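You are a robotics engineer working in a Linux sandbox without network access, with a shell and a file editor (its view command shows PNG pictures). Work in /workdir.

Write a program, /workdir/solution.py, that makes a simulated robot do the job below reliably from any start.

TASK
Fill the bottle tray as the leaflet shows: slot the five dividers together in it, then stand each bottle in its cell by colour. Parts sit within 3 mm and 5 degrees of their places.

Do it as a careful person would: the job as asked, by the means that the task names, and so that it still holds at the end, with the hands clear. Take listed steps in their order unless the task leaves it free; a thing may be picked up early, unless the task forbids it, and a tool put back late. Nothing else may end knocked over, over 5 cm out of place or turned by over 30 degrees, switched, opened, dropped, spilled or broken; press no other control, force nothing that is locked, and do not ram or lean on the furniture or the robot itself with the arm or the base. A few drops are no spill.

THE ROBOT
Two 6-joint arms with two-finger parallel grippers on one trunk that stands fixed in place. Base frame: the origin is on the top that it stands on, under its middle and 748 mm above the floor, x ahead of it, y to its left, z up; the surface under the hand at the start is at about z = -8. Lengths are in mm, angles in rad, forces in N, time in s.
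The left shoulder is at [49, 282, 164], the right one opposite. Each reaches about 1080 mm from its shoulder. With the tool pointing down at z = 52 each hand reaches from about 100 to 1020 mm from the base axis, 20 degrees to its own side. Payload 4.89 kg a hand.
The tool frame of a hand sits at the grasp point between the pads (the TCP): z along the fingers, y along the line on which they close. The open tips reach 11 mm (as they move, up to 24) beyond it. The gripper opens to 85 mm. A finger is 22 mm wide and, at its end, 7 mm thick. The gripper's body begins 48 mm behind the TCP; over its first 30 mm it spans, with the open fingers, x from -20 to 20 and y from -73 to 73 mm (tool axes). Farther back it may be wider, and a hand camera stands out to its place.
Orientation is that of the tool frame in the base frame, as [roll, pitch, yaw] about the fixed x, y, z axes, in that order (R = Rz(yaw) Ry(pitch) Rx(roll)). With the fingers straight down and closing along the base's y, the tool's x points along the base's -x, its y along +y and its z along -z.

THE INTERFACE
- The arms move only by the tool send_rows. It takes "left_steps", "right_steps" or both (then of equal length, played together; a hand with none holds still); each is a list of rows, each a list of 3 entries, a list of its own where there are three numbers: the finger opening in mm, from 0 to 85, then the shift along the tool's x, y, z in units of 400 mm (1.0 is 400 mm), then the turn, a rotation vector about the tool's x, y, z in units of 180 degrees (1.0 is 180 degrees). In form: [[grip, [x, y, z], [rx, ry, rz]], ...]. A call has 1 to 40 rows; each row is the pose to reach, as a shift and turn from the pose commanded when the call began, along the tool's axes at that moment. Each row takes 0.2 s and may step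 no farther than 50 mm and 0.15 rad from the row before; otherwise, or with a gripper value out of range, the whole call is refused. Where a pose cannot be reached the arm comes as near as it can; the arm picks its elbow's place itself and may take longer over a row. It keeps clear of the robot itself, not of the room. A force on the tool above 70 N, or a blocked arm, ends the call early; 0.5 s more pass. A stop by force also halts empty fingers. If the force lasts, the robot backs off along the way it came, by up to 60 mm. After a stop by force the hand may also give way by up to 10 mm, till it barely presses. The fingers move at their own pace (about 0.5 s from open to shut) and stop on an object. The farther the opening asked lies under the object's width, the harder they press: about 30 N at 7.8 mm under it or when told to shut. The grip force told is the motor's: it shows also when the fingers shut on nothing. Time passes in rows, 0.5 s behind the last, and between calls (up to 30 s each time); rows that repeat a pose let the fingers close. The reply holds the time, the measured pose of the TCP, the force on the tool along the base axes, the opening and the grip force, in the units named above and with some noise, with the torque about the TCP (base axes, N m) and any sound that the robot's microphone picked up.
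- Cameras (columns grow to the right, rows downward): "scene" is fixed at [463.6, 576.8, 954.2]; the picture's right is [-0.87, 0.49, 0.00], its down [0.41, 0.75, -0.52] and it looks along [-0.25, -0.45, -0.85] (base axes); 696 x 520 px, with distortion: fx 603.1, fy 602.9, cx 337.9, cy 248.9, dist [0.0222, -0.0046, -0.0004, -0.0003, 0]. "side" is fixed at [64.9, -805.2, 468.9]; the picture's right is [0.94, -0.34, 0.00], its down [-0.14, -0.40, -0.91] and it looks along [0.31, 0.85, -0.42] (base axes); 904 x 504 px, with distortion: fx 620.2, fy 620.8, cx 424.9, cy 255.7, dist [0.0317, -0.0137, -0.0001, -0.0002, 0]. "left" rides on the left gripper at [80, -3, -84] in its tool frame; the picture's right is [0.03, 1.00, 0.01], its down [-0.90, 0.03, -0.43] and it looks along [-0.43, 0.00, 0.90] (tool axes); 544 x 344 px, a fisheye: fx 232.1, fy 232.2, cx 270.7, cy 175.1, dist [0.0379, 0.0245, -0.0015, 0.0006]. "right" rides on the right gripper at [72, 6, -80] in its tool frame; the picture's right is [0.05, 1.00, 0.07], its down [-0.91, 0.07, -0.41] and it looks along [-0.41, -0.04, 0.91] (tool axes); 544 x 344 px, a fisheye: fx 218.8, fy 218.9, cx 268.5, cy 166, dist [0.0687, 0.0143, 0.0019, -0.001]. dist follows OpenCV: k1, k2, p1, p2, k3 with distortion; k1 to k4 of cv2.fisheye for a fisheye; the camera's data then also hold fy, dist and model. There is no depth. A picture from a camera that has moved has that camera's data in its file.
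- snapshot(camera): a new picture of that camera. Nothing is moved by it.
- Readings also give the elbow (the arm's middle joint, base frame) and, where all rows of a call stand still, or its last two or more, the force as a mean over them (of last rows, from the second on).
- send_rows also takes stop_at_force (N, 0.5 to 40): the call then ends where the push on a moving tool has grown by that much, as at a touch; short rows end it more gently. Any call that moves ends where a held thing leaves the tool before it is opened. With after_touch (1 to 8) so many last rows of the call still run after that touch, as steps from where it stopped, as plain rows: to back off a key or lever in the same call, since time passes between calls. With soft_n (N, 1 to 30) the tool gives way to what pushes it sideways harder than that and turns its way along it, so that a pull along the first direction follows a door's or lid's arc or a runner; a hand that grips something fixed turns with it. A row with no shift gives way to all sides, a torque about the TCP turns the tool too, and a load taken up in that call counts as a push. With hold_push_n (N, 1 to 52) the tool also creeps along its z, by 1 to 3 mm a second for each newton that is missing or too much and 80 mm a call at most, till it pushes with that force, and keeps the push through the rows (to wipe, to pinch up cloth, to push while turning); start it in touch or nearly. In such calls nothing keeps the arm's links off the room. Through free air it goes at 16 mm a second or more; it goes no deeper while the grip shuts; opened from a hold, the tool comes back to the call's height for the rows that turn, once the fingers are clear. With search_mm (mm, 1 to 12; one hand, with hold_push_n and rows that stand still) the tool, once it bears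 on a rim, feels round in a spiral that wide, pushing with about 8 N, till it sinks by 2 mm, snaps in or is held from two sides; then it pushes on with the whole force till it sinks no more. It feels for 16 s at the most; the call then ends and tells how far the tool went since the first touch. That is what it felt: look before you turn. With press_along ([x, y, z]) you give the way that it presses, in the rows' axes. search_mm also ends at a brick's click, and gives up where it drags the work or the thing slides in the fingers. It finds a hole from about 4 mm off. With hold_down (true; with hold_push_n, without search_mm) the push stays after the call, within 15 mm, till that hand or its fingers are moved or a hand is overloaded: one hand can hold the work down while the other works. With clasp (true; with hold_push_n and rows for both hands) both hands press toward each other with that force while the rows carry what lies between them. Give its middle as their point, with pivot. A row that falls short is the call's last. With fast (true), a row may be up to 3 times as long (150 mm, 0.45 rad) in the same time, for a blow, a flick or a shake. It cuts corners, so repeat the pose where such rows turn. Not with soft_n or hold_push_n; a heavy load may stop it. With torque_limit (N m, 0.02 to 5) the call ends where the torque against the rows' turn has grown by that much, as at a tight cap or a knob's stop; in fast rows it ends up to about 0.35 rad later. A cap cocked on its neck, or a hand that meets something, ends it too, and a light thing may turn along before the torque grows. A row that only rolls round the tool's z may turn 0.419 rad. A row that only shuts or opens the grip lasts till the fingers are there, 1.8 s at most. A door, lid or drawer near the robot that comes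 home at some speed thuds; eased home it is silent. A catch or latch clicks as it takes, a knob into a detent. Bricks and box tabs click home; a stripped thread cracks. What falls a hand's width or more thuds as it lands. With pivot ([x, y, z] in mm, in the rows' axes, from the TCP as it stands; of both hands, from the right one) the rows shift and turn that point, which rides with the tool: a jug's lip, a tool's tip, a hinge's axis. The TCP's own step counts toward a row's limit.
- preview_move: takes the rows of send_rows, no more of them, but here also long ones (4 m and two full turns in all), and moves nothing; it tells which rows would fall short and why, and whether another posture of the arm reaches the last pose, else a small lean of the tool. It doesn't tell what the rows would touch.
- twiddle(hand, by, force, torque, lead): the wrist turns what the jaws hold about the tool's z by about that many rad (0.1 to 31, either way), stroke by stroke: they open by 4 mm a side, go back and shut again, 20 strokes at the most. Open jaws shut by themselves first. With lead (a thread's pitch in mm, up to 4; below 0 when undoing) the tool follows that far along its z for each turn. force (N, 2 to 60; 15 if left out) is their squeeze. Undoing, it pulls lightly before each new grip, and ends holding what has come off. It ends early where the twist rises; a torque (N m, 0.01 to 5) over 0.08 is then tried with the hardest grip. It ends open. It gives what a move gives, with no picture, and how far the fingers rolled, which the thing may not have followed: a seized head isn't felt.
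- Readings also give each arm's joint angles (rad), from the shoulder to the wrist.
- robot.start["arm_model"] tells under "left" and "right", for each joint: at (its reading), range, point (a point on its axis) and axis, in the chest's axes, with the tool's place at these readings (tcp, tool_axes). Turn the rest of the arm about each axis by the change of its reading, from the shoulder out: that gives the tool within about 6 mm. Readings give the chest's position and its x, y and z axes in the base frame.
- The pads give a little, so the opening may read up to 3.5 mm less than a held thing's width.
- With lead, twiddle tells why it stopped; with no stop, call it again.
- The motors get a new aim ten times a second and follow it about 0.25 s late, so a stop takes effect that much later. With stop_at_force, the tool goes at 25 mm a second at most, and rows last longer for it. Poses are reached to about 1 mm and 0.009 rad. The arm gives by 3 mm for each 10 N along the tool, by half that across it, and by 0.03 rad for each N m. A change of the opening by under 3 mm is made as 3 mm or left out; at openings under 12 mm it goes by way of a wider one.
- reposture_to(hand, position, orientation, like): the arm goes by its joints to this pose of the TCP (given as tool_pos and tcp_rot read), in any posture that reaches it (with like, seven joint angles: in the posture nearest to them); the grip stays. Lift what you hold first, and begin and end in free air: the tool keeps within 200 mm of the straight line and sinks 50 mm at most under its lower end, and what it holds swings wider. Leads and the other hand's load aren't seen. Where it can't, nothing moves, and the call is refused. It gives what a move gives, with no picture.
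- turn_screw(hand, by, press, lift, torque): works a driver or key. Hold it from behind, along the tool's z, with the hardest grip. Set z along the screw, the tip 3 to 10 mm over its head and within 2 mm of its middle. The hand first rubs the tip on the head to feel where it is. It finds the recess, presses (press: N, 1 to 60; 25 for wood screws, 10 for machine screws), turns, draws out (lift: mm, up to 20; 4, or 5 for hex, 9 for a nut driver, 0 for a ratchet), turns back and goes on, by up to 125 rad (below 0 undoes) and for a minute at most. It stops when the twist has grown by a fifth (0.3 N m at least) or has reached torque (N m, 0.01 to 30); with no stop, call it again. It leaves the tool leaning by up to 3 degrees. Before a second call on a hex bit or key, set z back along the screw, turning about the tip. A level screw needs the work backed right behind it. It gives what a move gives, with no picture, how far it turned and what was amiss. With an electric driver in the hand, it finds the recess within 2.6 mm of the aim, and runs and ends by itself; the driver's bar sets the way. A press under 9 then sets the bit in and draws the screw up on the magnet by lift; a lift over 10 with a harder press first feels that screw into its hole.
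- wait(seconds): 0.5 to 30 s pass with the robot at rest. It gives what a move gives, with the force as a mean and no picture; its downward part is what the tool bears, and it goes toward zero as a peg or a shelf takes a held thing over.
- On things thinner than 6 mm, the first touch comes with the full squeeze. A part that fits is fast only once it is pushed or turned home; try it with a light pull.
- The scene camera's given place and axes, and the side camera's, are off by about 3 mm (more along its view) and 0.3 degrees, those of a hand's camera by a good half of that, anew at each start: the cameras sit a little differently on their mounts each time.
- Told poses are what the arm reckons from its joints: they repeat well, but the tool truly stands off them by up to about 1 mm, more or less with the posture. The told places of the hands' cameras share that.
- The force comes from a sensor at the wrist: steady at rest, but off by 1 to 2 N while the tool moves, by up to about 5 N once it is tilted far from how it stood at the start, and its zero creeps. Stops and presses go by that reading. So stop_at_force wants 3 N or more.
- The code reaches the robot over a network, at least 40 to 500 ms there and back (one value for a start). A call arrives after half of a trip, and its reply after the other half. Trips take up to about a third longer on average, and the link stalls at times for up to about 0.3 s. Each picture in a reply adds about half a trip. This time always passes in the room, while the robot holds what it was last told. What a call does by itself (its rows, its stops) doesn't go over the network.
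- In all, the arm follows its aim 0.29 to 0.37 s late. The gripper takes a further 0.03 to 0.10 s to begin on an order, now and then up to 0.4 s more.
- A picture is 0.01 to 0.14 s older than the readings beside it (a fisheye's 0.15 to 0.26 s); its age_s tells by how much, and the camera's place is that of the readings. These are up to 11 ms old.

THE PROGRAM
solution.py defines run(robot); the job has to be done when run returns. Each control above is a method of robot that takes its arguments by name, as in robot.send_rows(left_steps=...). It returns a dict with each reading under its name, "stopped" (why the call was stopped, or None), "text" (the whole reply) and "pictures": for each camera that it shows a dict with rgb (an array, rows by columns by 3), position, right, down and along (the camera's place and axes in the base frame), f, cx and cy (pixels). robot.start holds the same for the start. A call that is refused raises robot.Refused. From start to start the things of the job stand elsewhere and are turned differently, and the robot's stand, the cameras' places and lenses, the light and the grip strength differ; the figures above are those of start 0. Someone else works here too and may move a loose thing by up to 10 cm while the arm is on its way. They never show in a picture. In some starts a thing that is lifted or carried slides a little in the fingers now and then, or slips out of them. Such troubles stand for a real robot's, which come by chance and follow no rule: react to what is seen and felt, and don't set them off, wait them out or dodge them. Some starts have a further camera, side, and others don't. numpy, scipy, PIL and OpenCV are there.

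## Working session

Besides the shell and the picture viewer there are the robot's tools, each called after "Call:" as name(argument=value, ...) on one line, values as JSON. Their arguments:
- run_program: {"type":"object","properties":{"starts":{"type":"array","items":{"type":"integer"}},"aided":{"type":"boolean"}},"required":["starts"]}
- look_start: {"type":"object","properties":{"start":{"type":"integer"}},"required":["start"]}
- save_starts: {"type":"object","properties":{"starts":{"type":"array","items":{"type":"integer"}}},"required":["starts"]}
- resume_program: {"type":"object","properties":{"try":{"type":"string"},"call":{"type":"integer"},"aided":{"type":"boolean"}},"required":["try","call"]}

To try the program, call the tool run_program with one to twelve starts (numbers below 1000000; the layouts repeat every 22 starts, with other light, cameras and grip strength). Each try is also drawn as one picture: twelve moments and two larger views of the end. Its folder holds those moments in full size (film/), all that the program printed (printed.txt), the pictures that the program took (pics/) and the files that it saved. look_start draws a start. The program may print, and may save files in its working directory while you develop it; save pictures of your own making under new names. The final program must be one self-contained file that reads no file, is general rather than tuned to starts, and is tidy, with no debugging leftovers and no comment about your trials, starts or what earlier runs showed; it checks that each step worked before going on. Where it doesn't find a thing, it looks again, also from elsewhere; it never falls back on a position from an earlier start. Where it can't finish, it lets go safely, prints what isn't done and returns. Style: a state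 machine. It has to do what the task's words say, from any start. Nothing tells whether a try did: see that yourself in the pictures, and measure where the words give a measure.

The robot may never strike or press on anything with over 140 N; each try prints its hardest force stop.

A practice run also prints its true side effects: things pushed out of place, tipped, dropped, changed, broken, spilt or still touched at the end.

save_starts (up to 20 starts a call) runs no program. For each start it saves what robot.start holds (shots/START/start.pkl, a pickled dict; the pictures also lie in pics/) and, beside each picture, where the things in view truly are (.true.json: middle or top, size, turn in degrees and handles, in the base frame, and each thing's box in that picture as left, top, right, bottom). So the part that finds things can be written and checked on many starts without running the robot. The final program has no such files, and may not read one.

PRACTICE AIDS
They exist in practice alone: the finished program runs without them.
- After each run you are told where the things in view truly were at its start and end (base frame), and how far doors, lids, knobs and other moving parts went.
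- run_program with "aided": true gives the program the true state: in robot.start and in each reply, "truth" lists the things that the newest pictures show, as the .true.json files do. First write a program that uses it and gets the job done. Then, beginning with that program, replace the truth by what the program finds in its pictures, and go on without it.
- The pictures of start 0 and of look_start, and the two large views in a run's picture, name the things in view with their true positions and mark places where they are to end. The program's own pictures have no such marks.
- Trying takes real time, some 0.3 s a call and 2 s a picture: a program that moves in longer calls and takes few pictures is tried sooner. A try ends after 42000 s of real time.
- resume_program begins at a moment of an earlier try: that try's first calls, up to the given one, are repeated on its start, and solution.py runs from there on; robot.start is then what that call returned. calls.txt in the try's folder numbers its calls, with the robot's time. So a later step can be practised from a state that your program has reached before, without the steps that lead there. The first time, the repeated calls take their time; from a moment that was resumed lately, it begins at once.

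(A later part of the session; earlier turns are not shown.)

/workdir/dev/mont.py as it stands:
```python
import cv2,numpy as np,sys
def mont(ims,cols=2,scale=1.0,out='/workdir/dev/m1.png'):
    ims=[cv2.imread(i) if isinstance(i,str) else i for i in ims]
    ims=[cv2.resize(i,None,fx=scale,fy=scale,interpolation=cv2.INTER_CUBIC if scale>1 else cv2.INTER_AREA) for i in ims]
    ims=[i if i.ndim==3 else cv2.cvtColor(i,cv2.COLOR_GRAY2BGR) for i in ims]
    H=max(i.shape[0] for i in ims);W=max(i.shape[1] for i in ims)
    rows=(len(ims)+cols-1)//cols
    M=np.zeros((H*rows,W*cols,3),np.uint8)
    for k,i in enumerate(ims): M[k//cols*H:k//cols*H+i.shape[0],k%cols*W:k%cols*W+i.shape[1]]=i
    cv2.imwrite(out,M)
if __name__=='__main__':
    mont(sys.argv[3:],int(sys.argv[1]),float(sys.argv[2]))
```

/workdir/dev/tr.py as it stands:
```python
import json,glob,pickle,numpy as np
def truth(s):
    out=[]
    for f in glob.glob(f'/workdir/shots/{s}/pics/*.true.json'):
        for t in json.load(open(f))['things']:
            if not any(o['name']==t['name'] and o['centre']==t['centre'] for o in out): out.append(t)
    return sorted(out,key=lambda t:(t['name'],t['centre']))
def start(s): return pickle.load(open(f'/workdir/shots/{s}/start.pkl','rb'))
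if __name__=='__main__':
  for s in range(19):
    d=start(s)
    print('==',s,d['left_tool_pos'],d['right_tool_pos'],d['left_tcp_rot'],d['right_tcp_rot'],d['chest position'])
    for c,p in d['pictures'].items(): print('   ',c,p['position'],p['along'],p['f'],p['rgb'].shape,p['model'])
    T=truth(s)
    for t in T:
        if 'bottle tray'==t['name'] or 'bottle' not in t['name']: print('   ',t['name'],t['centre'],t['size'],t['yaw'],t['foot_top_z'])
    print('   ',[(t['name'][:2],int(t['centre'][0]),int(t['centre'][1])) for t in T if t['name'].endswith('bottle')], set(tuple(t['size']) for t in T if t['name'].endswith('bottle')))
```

View /workdir/dev/m1.png

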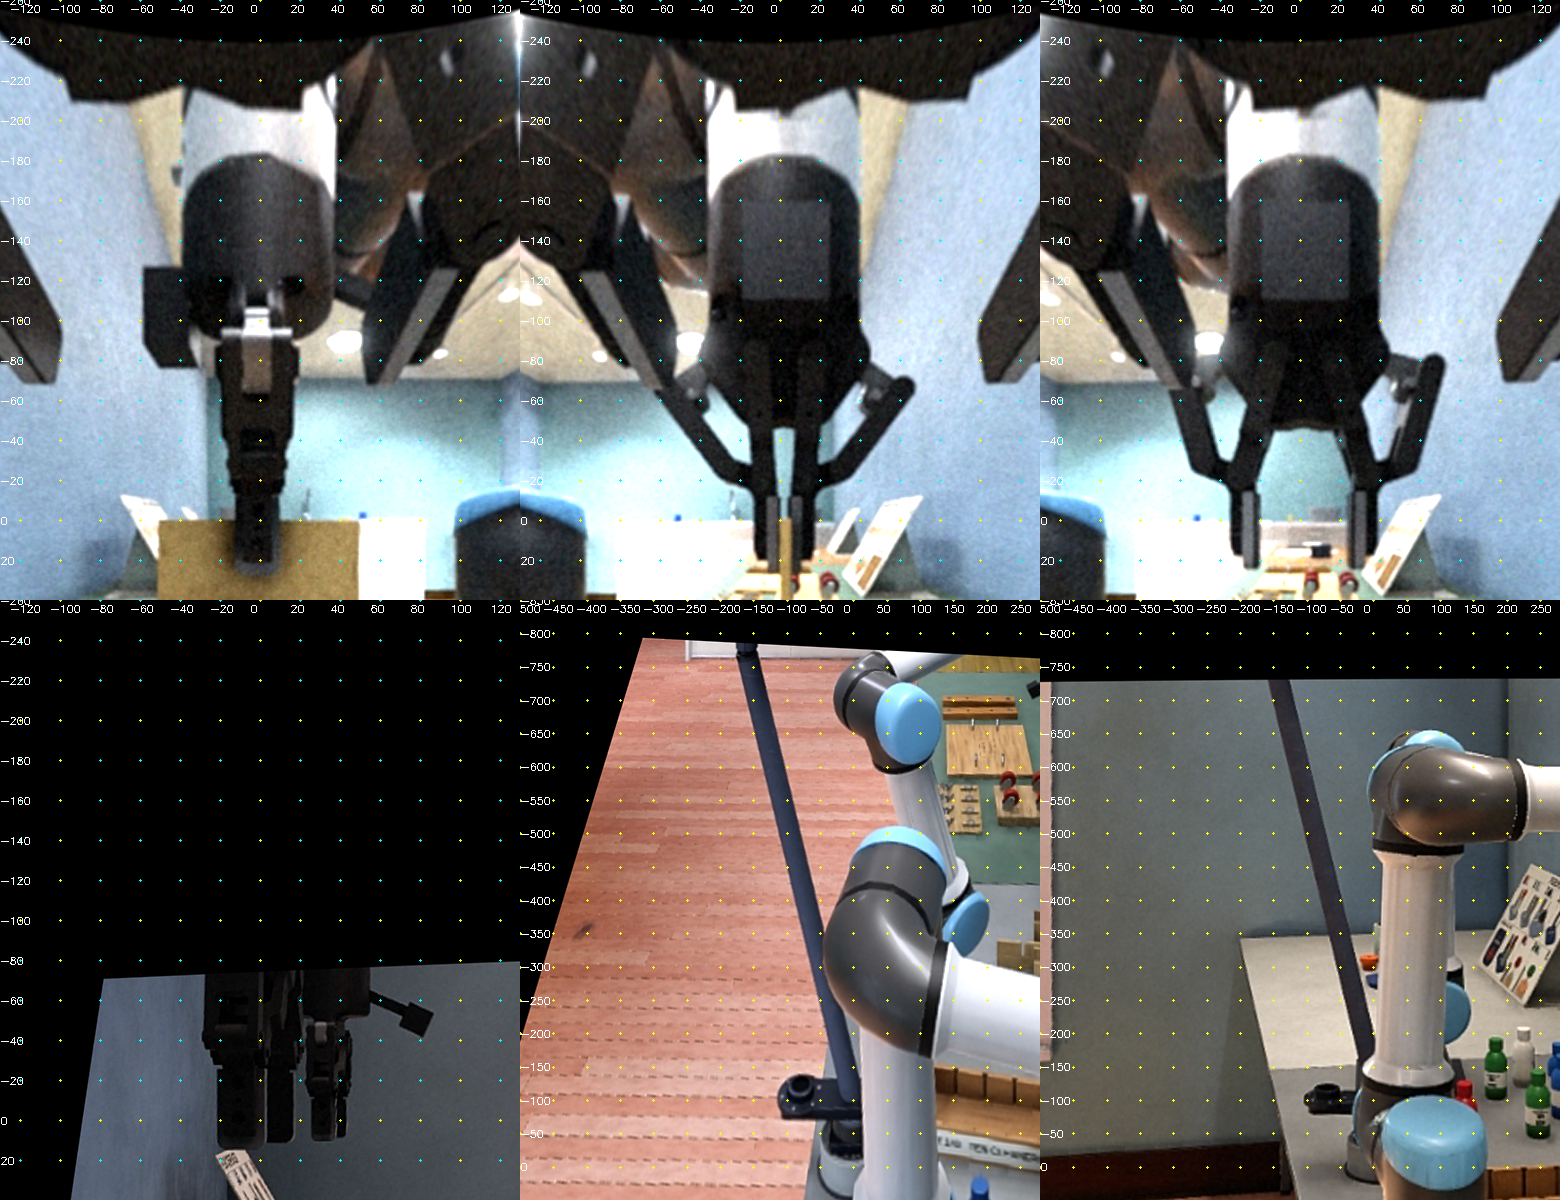

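```bash
mkdir -p /workdir/dev/parts; cd /workdir/dev/parts; cat > 00_head.py <<'E'
"""Fill the bottle tray: the long divider, the four short ones, then the bottles by colour.

The things are found by fitting their known shapes to the edges in the pictures. A state
machine (Job) takes one part after the other from where it is to its place, and looks or
feels after every step. Lengths are in mm, angles in rad, forces in N. A pose is a 4 x 4
matrix; a part's own frame lies in the middle of its foot, x along its length and z up.
"""
import itertools

import cv2
import numpy as np
from scipy import ndimage
from scipy.spatial.transform import Rotation

HANDS = ("left", "right")
X, Y, Z = np.eye(3)

TRAY_HALF = np.array([127.0, 55.0])
TRAY_INNER = np.array([118.0, 47.0])
TRAY_HEIGHT = 46.0
TRAY_FLOOR = 4.0
GROOVES = (-72.0, -24.0, 24.0, 72.0)
GROOVE_MOUTH = 4.5
CELL_COLUMNS = (-96.0, -48.0, 0.0, 48.0, 96.0)
CELL_ROWS = (24.3, -24.3)
COLOURS = ("red", "yellow", "green", "blue", "white")

SIZES = {"tray": (254.0, 110.0, 46.0), "long": (244.0, 4.0, 54.0), "short": (100.0, 4.0, 70.0),
         "bottle": (40.0, 40.0, 104.0), "leaflet": (420.0, 2.0, 297.0)}
SLOT_DEPTH = 28.0
RACK_FLOOR = 8.0
RACK_PITCH = 36.0
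BOTTLE_HEIGHT = 104.0
BOTTLE_RADIUS = 20.0
CAP_RADIUS = 12.0
LEAFLET_LEAN = 0.49


# ---------------------------------------------------------------------------- geometry

def unit(v):
    return v / (np.linalg.norm(v, axis=-1, keepdims=True) + 1e-12)


def dot(a, b):
    return np.sum(a * b, axis=-1)


def wrap(angle):
    return (angle + np.pi) % (2 * np.pi) - np.pi


def pose(shift=(0, 0, 0), turn=(0, 0, 0)):
    """The pose with this origin and this rotation vector."""
    T = np.eye(4)
    T[:3, :3] = Rotation.from_rotvec(turn).as_matrix()
    T[:3, 3] = shift
    return T


def inverse(T):
    return np.linalg.inv(T)


def apply(T, points):
    return np.asarray(points, float) @ T[:3, :3].T + T[:3, 3]


def raised(T, by):
    return pose(Z * by) @ T


def turn_of(T):
    return Rotation.from_matrix(T[..., :3, :3]).as_rotvec()


def yaw_of(T):
    return np.arctan2(T[1, 0], T[0, 0])


def angle_between(a, b):
    return np.arccos(np.clip(dot(unit(a), unit(b)), -1, 1))


def tool_down(point, yaw, lean=0.0):
    """Fingers down at a point, the camera on the side that yaw names; lean raises the camera."""
    return pose(point, Z * yaw) @ pose(turn=X * np.pi) @ pose(turn=Y * lean)


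def chain(a, b, radius, count):
    """Balls (x, y, z, radius) from a to b; a and b may be stacks of points."""
    a, b = np.broadcast_arrays(np.asarray(a, float), np.asarray(b, float))
    centres = a[..., None, :] + np.linspace(0, 1, count)[:, None] * (b - a)[..., None, :]
    return np.concatenate([centres, np.full(centres.shape[:-1] + (1,), float(radius))], -1)


def carried(poses, balls):
    """Balls given in a frame, at one pose of that frame or at a stack of them."""
    centres = balls[:, :3] @ np.swapaxes(poses[..., :3, :3], -1, -2) + poses[..., None, :3, 3]
    return np.concatenate([centres, np.broadcast_to(balls[:, 3:], centres.shape[:-1] + (1,))], -1)


def gap_to_balls(moving, fixed):
    """Least gap between each set in a stack of balls and the other balls."""
    apart = np.linalg.norm(moving[..., :, None, :3] - fixed[..., None, :, :3], axis=-1)
    return (apart - moving[..., :, None, 3] - fixed[..., None, :, 3]).min(axis=(-1, -2))


def gap_to_box(moving, box):
    frame, half = box
    beyond = np.abs((moving[..., :3] - frame[:3, 3]) @ frame[:3, :3]) - half
    apart = np.linalg.norm(np.maximum(beyond, 0), axis=-1) + np.minimum(beyond.max(-1), 0)
    return (apart - moving[..., 3]).min(-1)


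class Thing:
    """A thing on the table: its kind, its pose and, for a bottle, its colour."""

    def __init__(self, kind, at, colour=None):
        self.kind, self.at, self.colour = kind, at, colour
        self.size = np.array(SIZES[kind])

    @property
    def middle(self):
        return apply(self.at, Z * self.size[2] / 2)

    @property
    def top(self):
        return apply(self.at, Z * self.size[2])

    @property
    def tilt(self):
        return angle_between(self.at[:3, 2], Z)

    def box(self):
        return self.at @ pose(Z * self.size[2] / 2), self.size / 2

    def balls(self):
        """Balls that fill a bottle, or line a divider's lower edge and ends."""
        if self.kind == "bottle":
            own = np.vstack([chain(Z * 16, Z * 64, 21, 4), chain(Z * 88, Z * 93, 13, 2)])
        else:
            end, up = X * (self.size[0] / 2 - 2), Z * (self.size[2] - 2)
            own = np.vstack([chain(Z * 3 - end, Z * 3 + end, 4, int(self.size[0] / 12)),
                             chain(end + Z * 15, end + up, 4, 4), chain(Z * 15 - end, up - end, 4, 4)])
        return carried(self.at, own)
E
cat > 10_arm.py <<'E'


# ---------------------------------------------------------------------------- the arms

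UPPER_ARM, FOREARM, WRIST_LINK, TOOL_LENGTH = 425.0, 392.0, 100.0, 242.0
SHOULDER_OFFSET, WRIST_OFFSET = 138.0, 134.0
FINGER_REACH = 24.0
MAST = np.vstack([chain((0, 0, 20), (0, 0, 50), 46, 2), chain((20, 0, 92), (-90, 0, 92), 38, 4),
                  chain((0, 0, 120), (-170, 0, 820), 24, 22)])


def tip_reach(opening):
    """How far the fingertips stand out beyond the TCP."""
    return np.interp(opening, (0, 25, 45, 55, 70, 85), (FINGER_REACH, 23.7, 22.0, 20.3, 16.6, 11.0))


def tool_balls(opening):
    """The gripper with its camera, in the tool frame."""
    balls = [chain((0, 0, -95), (0, 0, -215), 41, 4), [(-42, 0, -102, 28), (88, 0, -98, 27), (58, 0, -112, 14)]]
    tip = tip_reach(opening)
    for side in (-1, 1):
        pad = side * (opening / 2 + 7)
        balls += [chain((x, pad, tip - 8), (x, pad, tip - 34), 8, 3) for x in (-4, 4)]
        balls.append(chain((0, side * (opening / 2 + 14), tip - 53), (0, side * 52, -72), 17, 4))
        balls.append([(0, side * 25, -68, 23), (0, side * 52, -88, 21)])
    return np.vstack(balls)


class Arm:
    """Kinematics of one arm, elbow up; the left arm is the right one's mirror image."""

    def __init__(self, hand, start):
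        model = start["arm_model"][hand]
        self.hand = hand
        self.base = np.array(model["point"][0]) + np.array(start["chest position"])
        self.side = 1.0 if hand == "right" else -1.0
        self.limits = np.delete(np.array(model["range"]), 2, axis=0)

    def wrist_frame(self, points, pointing):
        """Wrist centres, the arm's forward and sideways axes, and the wrist link's direction."""
        wrist = points - TOOL_LENGTH * pointing
        flat = (wrist - self.base)[:, :2]
        offset = np.arcsin(np.minimum(WRIST_OFFSET / (np.linalg.norm(flat, axis=1) + 1e-9), 1))
        heading = np.arctan2(flat[:, 1], flat[:, 0]) - self.side * offset
        forward = np.stack([np.cos(heading), np.sin(heading), 0 * heading], -1)
        across = np.cross(Z, forward)
        return wrist, forward, self.side * across, unit(np.cross(pointing, across))

    def solve(self, poses):
        """Joint angles, whether they can be had, and the links' balls for a stack of poses."""
        pointing, tool_x = poses[:, :3, 2], poses[:, :3, 0]
        wrist, forward, inward, link = self.wrist_frame(poses[:, :3, 3], pointing)
        end = wrist - WRIST_LINK * link - self.base
        out, up = dot(end, forward), end[:, 2]
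        bend = (out ** 2 + up ** 2 - UPPER_ARM ** 2 - FOREARM ** 2) / (2 * UPPER_ARM * FOREARM)
        elbow = np.arccos(np.clip(bend, -1, 1))
        lift = np.arctan2(out, up) - np.arctan2(FOREARM * np.sin(elbow), UPPER_ARM + FOREARM * np.cos(elbow))
        joints = np.stack([
            self.side * np.arctan2(forward[:, 1], forward[:, 0]), lift, elbow,
            lift + elbow + np.arctan2(link[:, 2], dot(link, forward)),
            np.arccos(np.clip(dot(pointing, inward), -1, 1)),
            self.side * np.arctan2(-dot(tool_x, np.cross(pointing, link)), -dot(tool_x, link))], -1)
        possible = ((joints > self.limits[:, 0] + 0.06) & (joints < self.limits[:, 1] - 0.06)).all(1)
        possible &= (elbow > 0.22) & (dot(wrist - self.base, forward) > 90) & (np.sin(joints[:, 4]) > 0.3)

        joint = self.base + UPPER_ARM * (np.sin(lift)[:, None] * forward + np.cos(lift)[:, None] * Z)
        fore = self.base + out[:, None] * forward + up[:, None] * Z
        upper = np.concatenate([
            chain(self.base - Z * 120 + 0 * inward, self.base + Z * 15, 63, 4),
            chain(self.base + 60 * inward, self.base + 158 * inward, 60, 4),
            chain(self.base + SHOULDER_OFFSET * inward, joint + SHOULDER_OFFSET * inward, 52, 10)], 1)
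        middle = np.concatenate([chain(joint + 20 * inward, joint + 150 * inward, 60, 4),
                                 chain(joint + 7 * inward, fore + 7 * inward, 42, 10)], 1)
        lower = np.concatenate([chain(fore - 12 * inward, fore + WRIST_OFFSET * inward, 43, 4),
                                chain(wrist - 115 * link, wrist, 43, 4),
                                chain(wrist - 22 * pointing, wrist, 43, 1)], 1)
        return joints, possible, (upper, middle, lower)

    def balls(self, at, opening):
        return np.vstack([part[0] for part in self.solve(at[None])[2]] + [carried(at, tool_balls(opening))])

    def poses_along(self, points, first, last, share):
        """Poses at the points that turn from the first to the last within the wrist's range."""
        pointing = unit(first[:3, 2] + share[:, None] * (last[:3, 2] - first[:3, 2]))
        rolls = self.side * self.solve(np.stack([first, last]))[0][:, 5]
        roll = (rolls[0] + share * (rolls[1] - rolls[0]))[:, None]
        link = self.wrist_frame(points, pointing)[3]
        tool_x = -link * np.cos(roll) - np.cross(pointing, link) * np.sin(roll)
        poses = np.tile(np.eye(4), (len(points), 1, 1))
        poses[:, :3] = np.stack([tool_x, np.cross(pointing, tool_x), pointing, points], -1)
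        return poses
E
cd /workdir; cat > dev/t_ik.py <<'E'
import sys;sys.path.insert(0,'/workdir/dev')
from tr import *
exec(open('dev/parts/00_head.py').read()+open('dev/parts/10_arm.py').read())
S=pickle.load(open('runs/005_start13/shots.pkl','rb'))
d=start(13)
np.set_printoptions(precision=3,suppress=True)
for h in HANDS:
    a=Arm(h,d)
    for s in S[::4]:
        st=s['state'];T=pose(st[h+'_tool_pos']);T[:3,:3]=Rotation.from_euler('xyz',st[h+'_tcp_rot']).as_matrix()
        q,ok,b=a.solve(T[None]); P=a.poses_along(T[None,:3,3],T,T,np.array([0.5]))
        print(h,q[0]-np.delete(st[h+'_joint angles'],2),ok,b[1][0,4,:3]-st[h+'_elbow'],np.abs(P[0]-T).max()<1e-6)
E
python3 dev/t_ik.py
```

```text
left [-0.001  0.001  0.    -0.001  0.     0.   ] [ True] [-0.289 -0.081  0.451] True
left [-0.001 -0.    -0.001 -0.002  0.001 -0.001] [ True] [0.254 0.306 0.234] True
left [ 0.001  0.002 -0.002  0.    -0.001  0.   ] [ True] [ 0.135 -0.627  0.264] True
left [ 0.    -0.     0.     0.001 -0.001  0.001] [ True] [ 0.476  0.015 -0.075] True
left [-0.001  0.001 -0.001 -0.001  0.001 -0.002] [ True] [ 0.542 -0.301 -0.073] True
left [-0.    -0.    -0.002 -0.    -0.    -0.001] [ True] [-0.053 -0.298  0.382] True
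right [ 0.001 -0.001  0.     0.001  0.     0.001] [ True] [-0.523  0.467 -0.671] True
right [-0.     0.    -0.    -0.001 -0.001 -0.001] [ True] [-0.611 -0.017 -0.65 ] True
right [ 0.001  0.001 -0.001 -0.001 -0.003 -0.001] [ True] [ 0.641  0.116 -0.293] True
right [ 0.     0.    -0.001  0.    -0.002 -0.001] [ True] [0.566 0.422 0.135] True
right [ 0.    -0.001 -0.001 -0.001 -0.    -0.002] [ True] [-0.463  0.238 -0.515] True
right [ 0.001 -0.    -0.001  0.     0.    -0.001] [ True] [ 0.066 -0.139  0.343] True
```

```bash
cd /workdir/dev/parts; cat > 20_plan.py <<'E'


# ---------------------------------------------------------------------------- free ways

ROW_SHIFT, ROW_TURN = 42.0, 0.135
ROBOT_MARGIN = 8.0


class Space:
    """What one arm has to keep clear of, with its opening and its load (balls, tool frame)."""

    def __init__(self, arm, opening, table, things, robot_balls, load=None):
        self.arm, self.table, self.robot_balls = arm, table, np.vstack([MAST] + robot_balls)
        self.tool = tool_balls(opening) if load is None else np.vstack([tool_balls(opening), load])
        self.boxes = [box for thing in things if thing.kind != "bottle" for box in self.boxes_of(thing)]
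        self.bottles = [thing.balls() for thing in things if thing.kind == "bottle"]

    @staticmethod
    def boxes_of(thing):
        """A thing's box; the leaflet also has its prop, and behind that the wall."""
        if thing.kind != "leaflet":
            return [thing.box()]
        foot = pose(thing.at[:3, 3], Z * yaw_of(thing.at))
        rear = apply(foot, [(-210, 200, 0), (210, 200, 0)])[:, 0].max()
        return [thing.box(), (foot @ pose((0, 135, 55)), np.array([205.0, 70, 55])),
                (foot @ pose((0, 165, 110)), np.array([205.0, 40, 110])),
                (pose((rear + 160, 0, 0)), np.array([100.0, 3000, 3000]))]

    def gaps(self, poses):
        """The least gap to anything at each pose; far below zero where the arm can't get there."""
        _, possible, (upper, middle, lower) = self.arm.solve(poses)
        result = np.full(len(poses), -999.0)
        if possible.any():
            upper, middle, lower = upper[possible], middle[possible], lower[possible]
            tool = carried(poses[possible], self.tool)
            hand = np.concatenate([lower, tool], 1)
            moving = np.concatenate([upper[:, 4:], middle, hand], 1)
            gaps = [gap_to_balls(hand, upper) - ROBOT_MARGIN, gap_to_balls(tool, middle),
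                    gap_to_balls(moving, self.robot_balls) - ROBOT_MARGIN,
                    (moving[..., 2] - moving[..., 3]).min(1) - self.table]
            gaps += [gap_to_box(moving, box) for box in self.boxes]
            gaps += [gap_to_balls(moving, balls) for balls in self.bottles]
            result[possible] = np.min(gaps, 0)
        return result

    def gap(self, at):
        return self.gaps(at[None])[0]

    def ground_tracks(self, a, b):
        """Ways from a to b as seen from above: straight, round the arm's base, and bowed."""
        share = np.linspace(0, 1, 41)[:, None]
        centre = self.arm.base[:2]
        straight = a + share * (b - a)
        polar = np.array([(np.hypot(*p), np.arctan2(p[1], p[0])) for p in (a - centre, b - centre)])
        radius, angle = (polar[0] + share * (polar[1] - polar[0])).T
        outward = np.stack([np.cos(angle), np.sin(angle)], -1)
        bow = np.sin(np.pi * share)
        aside = unit(np.array([a[1] - b[1], b[0] - a[0]]))
        return ([straight] + [centre + (radius[:, None] + by * bow) * outward for by in (0, 80)]
                + [straight + by * bow * aside for by in (70, -70, 160, -160)])

    def way_over(self, first, last, track, height):
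        """Up to the height, along the track while turning, and down: poses one row apart."""
        length = np.linalg.norm(np.diff(track, axis=0), axis=1).sum()
        joints = self.arm.solve(np.stack([first, last]))[0]
        turn = abs(np.diff(joints[:, 5] - joints[:, 0])[0]) + angle_between(first[:3, 2], last[:3, 2])
        share = np.linspace(0, 1, int(max(length / ROW_SHIFT, turn / ROW_TURN)) + 2)
        along = [np.interp(share, np.linspace(0, 1, len(track)), track[:, k]) for k in (0, 1)]
        level = self.arm.poses_along(np.stack(along + [0 * share + height], -1), first, last, share)
        return np.array(line(first, level[0]) + list(level[1:]) + line(level[-1], last))

    def route(self, first, last, lowest=-np.inf):
        """The shortest free way between two poses that travels no lower than asked, or None."""
        low = max(first[2, 3], last[2, 3], lowest)
        heights = [low] + [h for h in self.table + np.array([160, 200, 250, 320, 400, 470]) if h > low + 15]
        ways = [self.way_over(first, last, track, height)
                for height in heights for track in self.ground_tracks(first[:2, 3], last[:2, 3])]
        ends = self.gaps(np.stack([first, last]))
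        best, best_spare = None, -9.0
        for way in sorted(ways, key=len):
            away = [np.linalg.norm(way[:, :3, 3] - end[:3, 3], axis=1) for end in (first, last)]
            wanted = np.minimum(12.0, np.minimum(ends[0] - 2 + 0.05 * away[0], ends[1] - 2 + 0.05 * away[1]))
            if ends[0] < -900:
                wanted = np.where(away[0] < 60, wanted, min(12.0, ends[1] - 2))
            spare = (self.gaps(way) - wanted).min()
            if spare >= 0:
                return way
            if spare > best_spare and wanted.min() + spare > 1:
                best, best_spare = way, spare
        return best


def line(first, last, shift=ROW_SHIFT, turn=ROW_TURN):
    """Poses on the straight way from the first (left out) to the last."""
    step = inverse(first) @ last
    move, twist = step[:3, 3], turn_of(step)
    count = max(1, int(np.ceil(max(np.linalg.norm(move) / shift, np.linalg.norm(twist) / turn) - 1e-6)))
    return [first @ pose(move * k / count, twist * k / count) for k in range(1, count + 1)]


class Driver:
    """Talks to the robot in base-frame poses and keeps its newest readings."""

    def __init__(self, robot):
        self.robot = robot
        self.reading = dict(robot.start)
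        self.aim = {hand: self.at(hand) for hand in HANDS}
        self.opening = {hand: min(85.0, self.width(hand)) for hand in HANDS}

    def at(self, hand):
        T = pose(self.reading[hand + "_tool_pos"])
        T[:3, :3] = Rotation.from_euler("xyz", self.reading[hand + "_tcp_rot"]).as_matrix()
        return T

    def width(self, hand):
        return self.reading[hand + "_grip_width"]

    def force(self, hand):
        return np.array(self.reading[hand + "_wrist_force"])

    def rows(self, hand, poses):
        steps = inverse(self.aim[hand]) @ np.array(poses)
        return {hand + "_steps": [[float(self.opening[hand]), (step[:3, 3] / 400).tolist(), (twist / np.pi).tolist()]
                                  for step, twist in zip(steps, turn_of(steps))]}

    def follow(self, hand, way, **options):
        """Moves the hand through the poses; returns why it stopped early, or None."""
        poses = []
        for target in way:
            poses += line(poses[-1] if poses else self.aim[hand], target, 49.0, 0.148)
        for first in range(0, len(poses), 40):
            part = poses[first:first + 40]
            reply = self.robot.send_rows(**self.rows(hand, part), **options)
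            self.reading.update(reply)
            stop = reply["stopped"] or ("out of reach" if "out of reach" in reply["text"] else None)
            self.aim[hand] = self.at(hand) if stop else part[-1]
            if stop:
                return stop
        return None

    def grip(self, hand, opening):
        self.opening[hand] = opening
        self.follow(hand, [self.aim[hand]])
        return self.width(hand)

    def picture(self, camera):
        return self.robot.snapshot(camera=camera)["pictures"][camera]
E
cat > ../collect.py <<'E'

import pickle
def run(robot):
    dr = Driver(robot); arms = {h: Arm(h, robot.start) for h in HANDS}; shots = []; errs = []
    truth = {}
    def note(tr):
        for t in tr or []: truth[(t['name'], tuple(t['centre']))] = t
    note(robot.start['truth'])
    def snap(cam, tag):
        rep = robot.snapshot(camera=cam); note(rep['truth'])
        shots.append(dict(cam=cam, tag=tag, pic=rep['pictures'][cam], at={h: dr.at(h) for h in HANDS}, width={h: dr.width(h) for h in HANDS}))
    things = []; table = 0
    def space(h):
        o = HANDS[h == 'left']
        return Space(arms[h], dr.opening[h], table, things, [arms[o].balls(dr.at(o), 85)])
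    def go(h, T, lowest=-np.inf):
        way = space(h).route(dr.aim[h], T, lowest)
        if way is None: print('no way', h, T[:3, 3]); return False
        s = dr.follow(h, list(way) + [T])
        e = dr.at(h) @ inverse(T)
        errs.append((h, dr.at(h)[:3, 3] - T[:3, 3], turn_of(e)))
        if s: print(h, T[:3, 3], s, [l for l in dr.reading['text'].split('\n') if 'reach' in l])
        return not s
    def vp(p, height, yaw):
        return tool_down(np.array([p[0], p[1], height]) + (0.21 * (height - p[2] + 84) - 80) * np.array([np.cos(yaw), np.sin(yaw), 0]), yaw)
    def look(h, p, height, yaws, tag, lowest=-np.inf):
        for y in yaws:
            T = vp(p, height, y)
            if space(h).gap(T) > 10 and go(h, T, lowest):
                snap(h, tag); return True
        print('no view', h, p, tag)
    def park(h):
        go(h, tool_down([430, -arms[h].side * 330, 420], np.pi), 360)
    try:
        sc = robot.start['pictures']['scene']; aim = sc['position'] - sc['along'] * sc['position'][2] / sc['along'][2]
        if aim[1] > 600:
            for x, y, yaw in [(330, 750, -1.57), (200, 900, -1.57), (400, 950, -2.4), (280, 1100, -1.57)]:
                look('left', (x, y, 0), 360, [yaw, np.pi], 'survey', 360)
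            hands = ['left']
        else:
            park('right')
            for h in ('left', 'right'):
                s = -arms[h].side
                for x, y, yaw in [(330, 40, 1.57), (500, 150, 3.14), (330, 250, 3.14), (380, 300, 2.0)]:
                    look(h, (x, s * y, 0), 360, [s * yaw, np.pi], 'survey', 360)
                park(h)
            hands = ['left', 'right']
        snap('scene', 'survey')
        for t in truth.values():
            kind = {'bottle tray': 'tray', 'long divider': 'long', 'short divider': 'short', 'leaflet': None}.get(t['name'], 'bottle' if t['name'].endswith('bottle') else None)
            if kind: things.append(Thing(kind, pose(t['centre'][:2] + [t['foot_top_z'][0]], Z * np.radians(t['yaw'])), t['name']))
        tray = [t for t in things if t.kind == 'tray'][0]; table = tray.at[2, 3]
        for h in hands:
            d = tray.top - arms[h].base; y0 = np.arctan2(d[1], d[0]) + np.pi
            for dy in (-1.9, 0, 1.9):
                look(h, tray.top, table + 150, [y0 + dy, y0 + 0.7 * dy], 'tray')
            if h == 'left':
                L = [t for t in things if t.kind == 'long'][0]; y = yaw_of(L.at)
                for lean, yy in [(0, y + np.pi), (0.3, y + np.pi), (0.5, y + np.pi)]:
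                    T = tool_down(L.top + Z * 60, yy, lean)
                    if space(h).gap(T) > 5 and go(h, T): snap(h, 'rack'); break
            else:
                n = 0
                for b in sorted([t for t in things if t.kind == 'bottle'], key=lambda t: 'silver' not in t.colour)[1:]:
                    T = tool_down(b.top + Z * 45, np.pi)
                    if n < 3 and b.top[0] < 420 and space(h).gap(T) > 10:
                        dr.opening[h] = 55
                        if go(h, T): snap(h, 'bottle'); n += 1
            if len(hands) > 1 and h == 'left': park(h)
    finally:
        pickle.dump(dict(shots=shots, truth=list(truth.values()), start=robot.start, errs=errs), open('shots.pkl', 'wb'))
E
cd /workdir; cat dev/parts/{00,10,20}*.py dev/collect.py > solution.py; python3 -c "
exec(open('solution.py').read())
print(apply(tool_down([0,0,0],0,0.5),[80,0,-84]))"
```

```text
[2.99348597e+01 1.37247365e-14 1.12070978e+02]
```

Call:
run_program(starts=[1,2], aided=true)

```text
start 1: the program ran to its end; ended at 91 s after 41 calls; force stops 0; side effects: none; picture: runs/006_start1/film.png
truly, at the start (base frame, mm): bottle tray middle [231.0, 122.0, 23.0], turned -46.0 degrees; long divider middle [300.0, 412.0, 35.0], turned -26.0 degrees; short divider middle [331.0, 477.0, 43.0], turned 154.0 degrees; short divider middle [316.0, 445.0, 43.0], turned 154.0 degrees; short divider middle [285.0, 380.0, 43.0], turned 154.0 degrees; short divider middle [269.0, 347.0, 43.0], turned 154.0 degrees; floor polish bottle middle [485.0, -180.0, 52.0], turned -178.0 degrees; floor polish bottle middle [375.0, -194.0, 52.0], turned -72.0 degrees; lemon oil bottle middle [256.0, -180.0, 52.0], turned -18.0 degrees; lemon oil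 bottle middle [458.0, -52.0, 52.0], turned -12.0 degrees; pine wash bottle middle [314.0, -289.0, 52.0], turned 25.0 degrees; pine wash bottle middle [177.0, -281.0, 52.0], turned -8.0 degrees; rinse aid bottle middle [303.0, -33.0, 52.0], turned -40.0 degrees; rinse aid bottle middle [429.0, -129.0, 52.0], turned -28.0 degrees; silver dip bottle middle [451.0, -279.0, 52.0], turned 25.0 degrees; silver dip bottle middle [222.0, -133.0, 52.0], turned 131.0 degrees
truly, at the end (base frame, mm): bottle tray middle [231.0, 122.0, 23.0], turned -46.0 degrees; long divider middle [300.0, 412.0, 35.0], turned -26.0 degrees; short divider middle [331.0, 477.0, 43.0], turned 154.0 degrees; short divider middle [316.0, 445.0, 43.0], turned 154.0 degrees; short divider middle [285.0, 380.0, 43.0], turned 154.0 degrees; short divider middle [269.0, 347.0, 43.0], turned 154.0 degrees; floor polish bottle middle [485.0, -180.0, 52.0], turned -178.0 degrees; floor polish bottle middle [375.0, -194.0, 52.0], turned -72.0 degrees; lemon oil bottle middle [256.0, -180.0, 52.0], turned -18.0 degrees; lemon oil bottle middle [458.0, -52.0, 52.0], turned -12.0 degrees; pine wash bottle middle [314.0, -289.0, 52.0], turned 25.0 degrees; pine wash bottle middle [177.0, -281.0, 52.0], turned -8.0 degrees; rinse aid bottle middle [303.0, -33.0, 52.0], turned -40.0 degrees; rinse aid bottle middle [429.0, -129.0, 52.0], turned -28.0 degrees; silver dip bottle middle [451.0, -279.0, 52.0], turned 25.0 degrees; silver dip bottle middle [222.0, -133.0, 52.0], turned 131.0 degrees

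start 2: the program ran to its end; ended at 93 s after 41 calls; force stops 0; side effects: none; picture: runs/006_start2/film.png
truly, at the start (base frame, mm): bottle tray middle [290.0, 118.0, 18.0], turned 21.0 degrees; long divider middle [431.0, 359.0, 30.0], turned -31.0 degrees; short divider middle [486.0, 410.0, 38.0], turned 149.0 degrees; short divider middle [468.0, 379.0, 38.0], turned -31.0 degrees; short divider middle [431.0, 317.0, 38.0], turned 149.0 degrees; short divider middle [413.0, 286.0, 38.0], turned 150.0 degrees; floor polish bottle middle [477.0, -196.0, 47.0], turned -38.0 degrees; floor polish bottle middle [147.0, -305.0, 47.0], turned -131.0 degrees; lemon oil bottle middle [291.0, -44.0, 47.0], turned -113.0 degrees; lemon oil bottle middle [483.0, 25.0, 47.0], turned 97.0 degrees; pine wash bottle middle [202.0, -281.0, 47.0], turned 74.0 degrees; pine wash bottle middle [147.0, -138.0, 47.0], turned -16.0 degrees; rinse aid bottle middle [235.0, -174.0, 47.0], turned -62.0 degrees; rinse aid bottle middle [492.0, -95.0, 47.0], turned 10.0 degrees; silver dip bottle middle [342.0, -222.0, 47.0], turned 97.0 degrees; silver dip bottle middle [418.0, -270.0, 47.0], turned 25.0 degrees
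truly, at the end (base frame, mm): bottle tray middle [290.0, 118.0, 18.0], turned 21.0 degrees; long divider middle [431.0, 359.0, 30.0], turned -31.0 degrees; short divider middle [486.0, 410.0, 38.0], turned 149.0 degrees; short divider middle [468.0, 379.0, 38.0], turned -31.0 degrees; short divider middle [431.0, 317.0, 38.0], turned 149.0 degrees; short divider middle [413.0, 286.0, 38.0], turned 150.0 degrees; floor polish bottle middle [477.0, -196.0, 47.0], turned -38.0 degrees; floor polish bottle middle [147.0, -305.0, 47.0], turned -131.0 degrees; lemon oil bottle middle [291.0, -44.0, 47.0], turned -113.0 degrees; lemon oil bottle middle [483.0, 25.0, 47.0], turned 97.0 degrees; pine wash bottle middle [202.0, -281.0, 47.0], turned 74.0 degrees; pine wash bottle middle [147.0, -138.0, 47.0], turned -16.0 degrees; rinse aid bottle middle [235.0, -174.0, 47.0], turned -62.0 degrees; rinse aid bottle middle [492.0, -95.0, 47.0], turned 10.0 degrees; silver dip bottle middle [342.0, -222.0, 47.0], turned 97.0 degrees; silver dip bottle middle [418.0, -270.0, 47.0], turned 25.0 degrees
```

```bash
cd /workdir; python3 -c "
import sys;sys.path.insert(0,'/workdir/dev')
from mont import *; from cam0 import *
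np.set_printoptions(precision=1,suppress=True,linewidth=200)
for s in (1,2):
  D=pickle.load(open(f'runs/006_start{s}/shots.pkl','rb'))
  for h in ('left','right'):
    E=np.array([np.r_[e[1],e[2]*1000] for e in D['errs'] if e[0]==h]); print(h,E.mean(0),E.std(0),abs(E).max(0))
D=pickle.load(open(f'runs/006_start1/shots.pkl','rb'))
S=D['shots']
mont([s['pic']['rgb'][::-1,::-1,::-1].copy() for s in S if s['cam']!='scene'][:16],4,0.85)
"
```

```text
left [-0.2 -0.2  0.3 -0.7  1.4  0.4] [0.2 0.2 0.2 2.3 2.2 2.8] [0.5 0.6 0.8 3.6 5.  4. ]
right [ 0.1  0.6 -0.4  0.8 -1.4 -0.5] [0.3 0.3 0.2 2.1 2.2 1.9] [0.6 1.1 0.8 3.7 5.  5. ]
left [ 0.2 -0.2  0.1 -1.3  0.5  0.5] [0.4 0.2 0.2 2.9 2.5 1.6] [0.7 0.5 0.4 5.6 4.3 4. ]
right [-0.4 -0.3  0.3  1.2 -0.2  0.9] [0.4 0.3 0.3 2.3 2.2 3. ] [0.9 0.8 0.7 3.6 4.  5.6]
```

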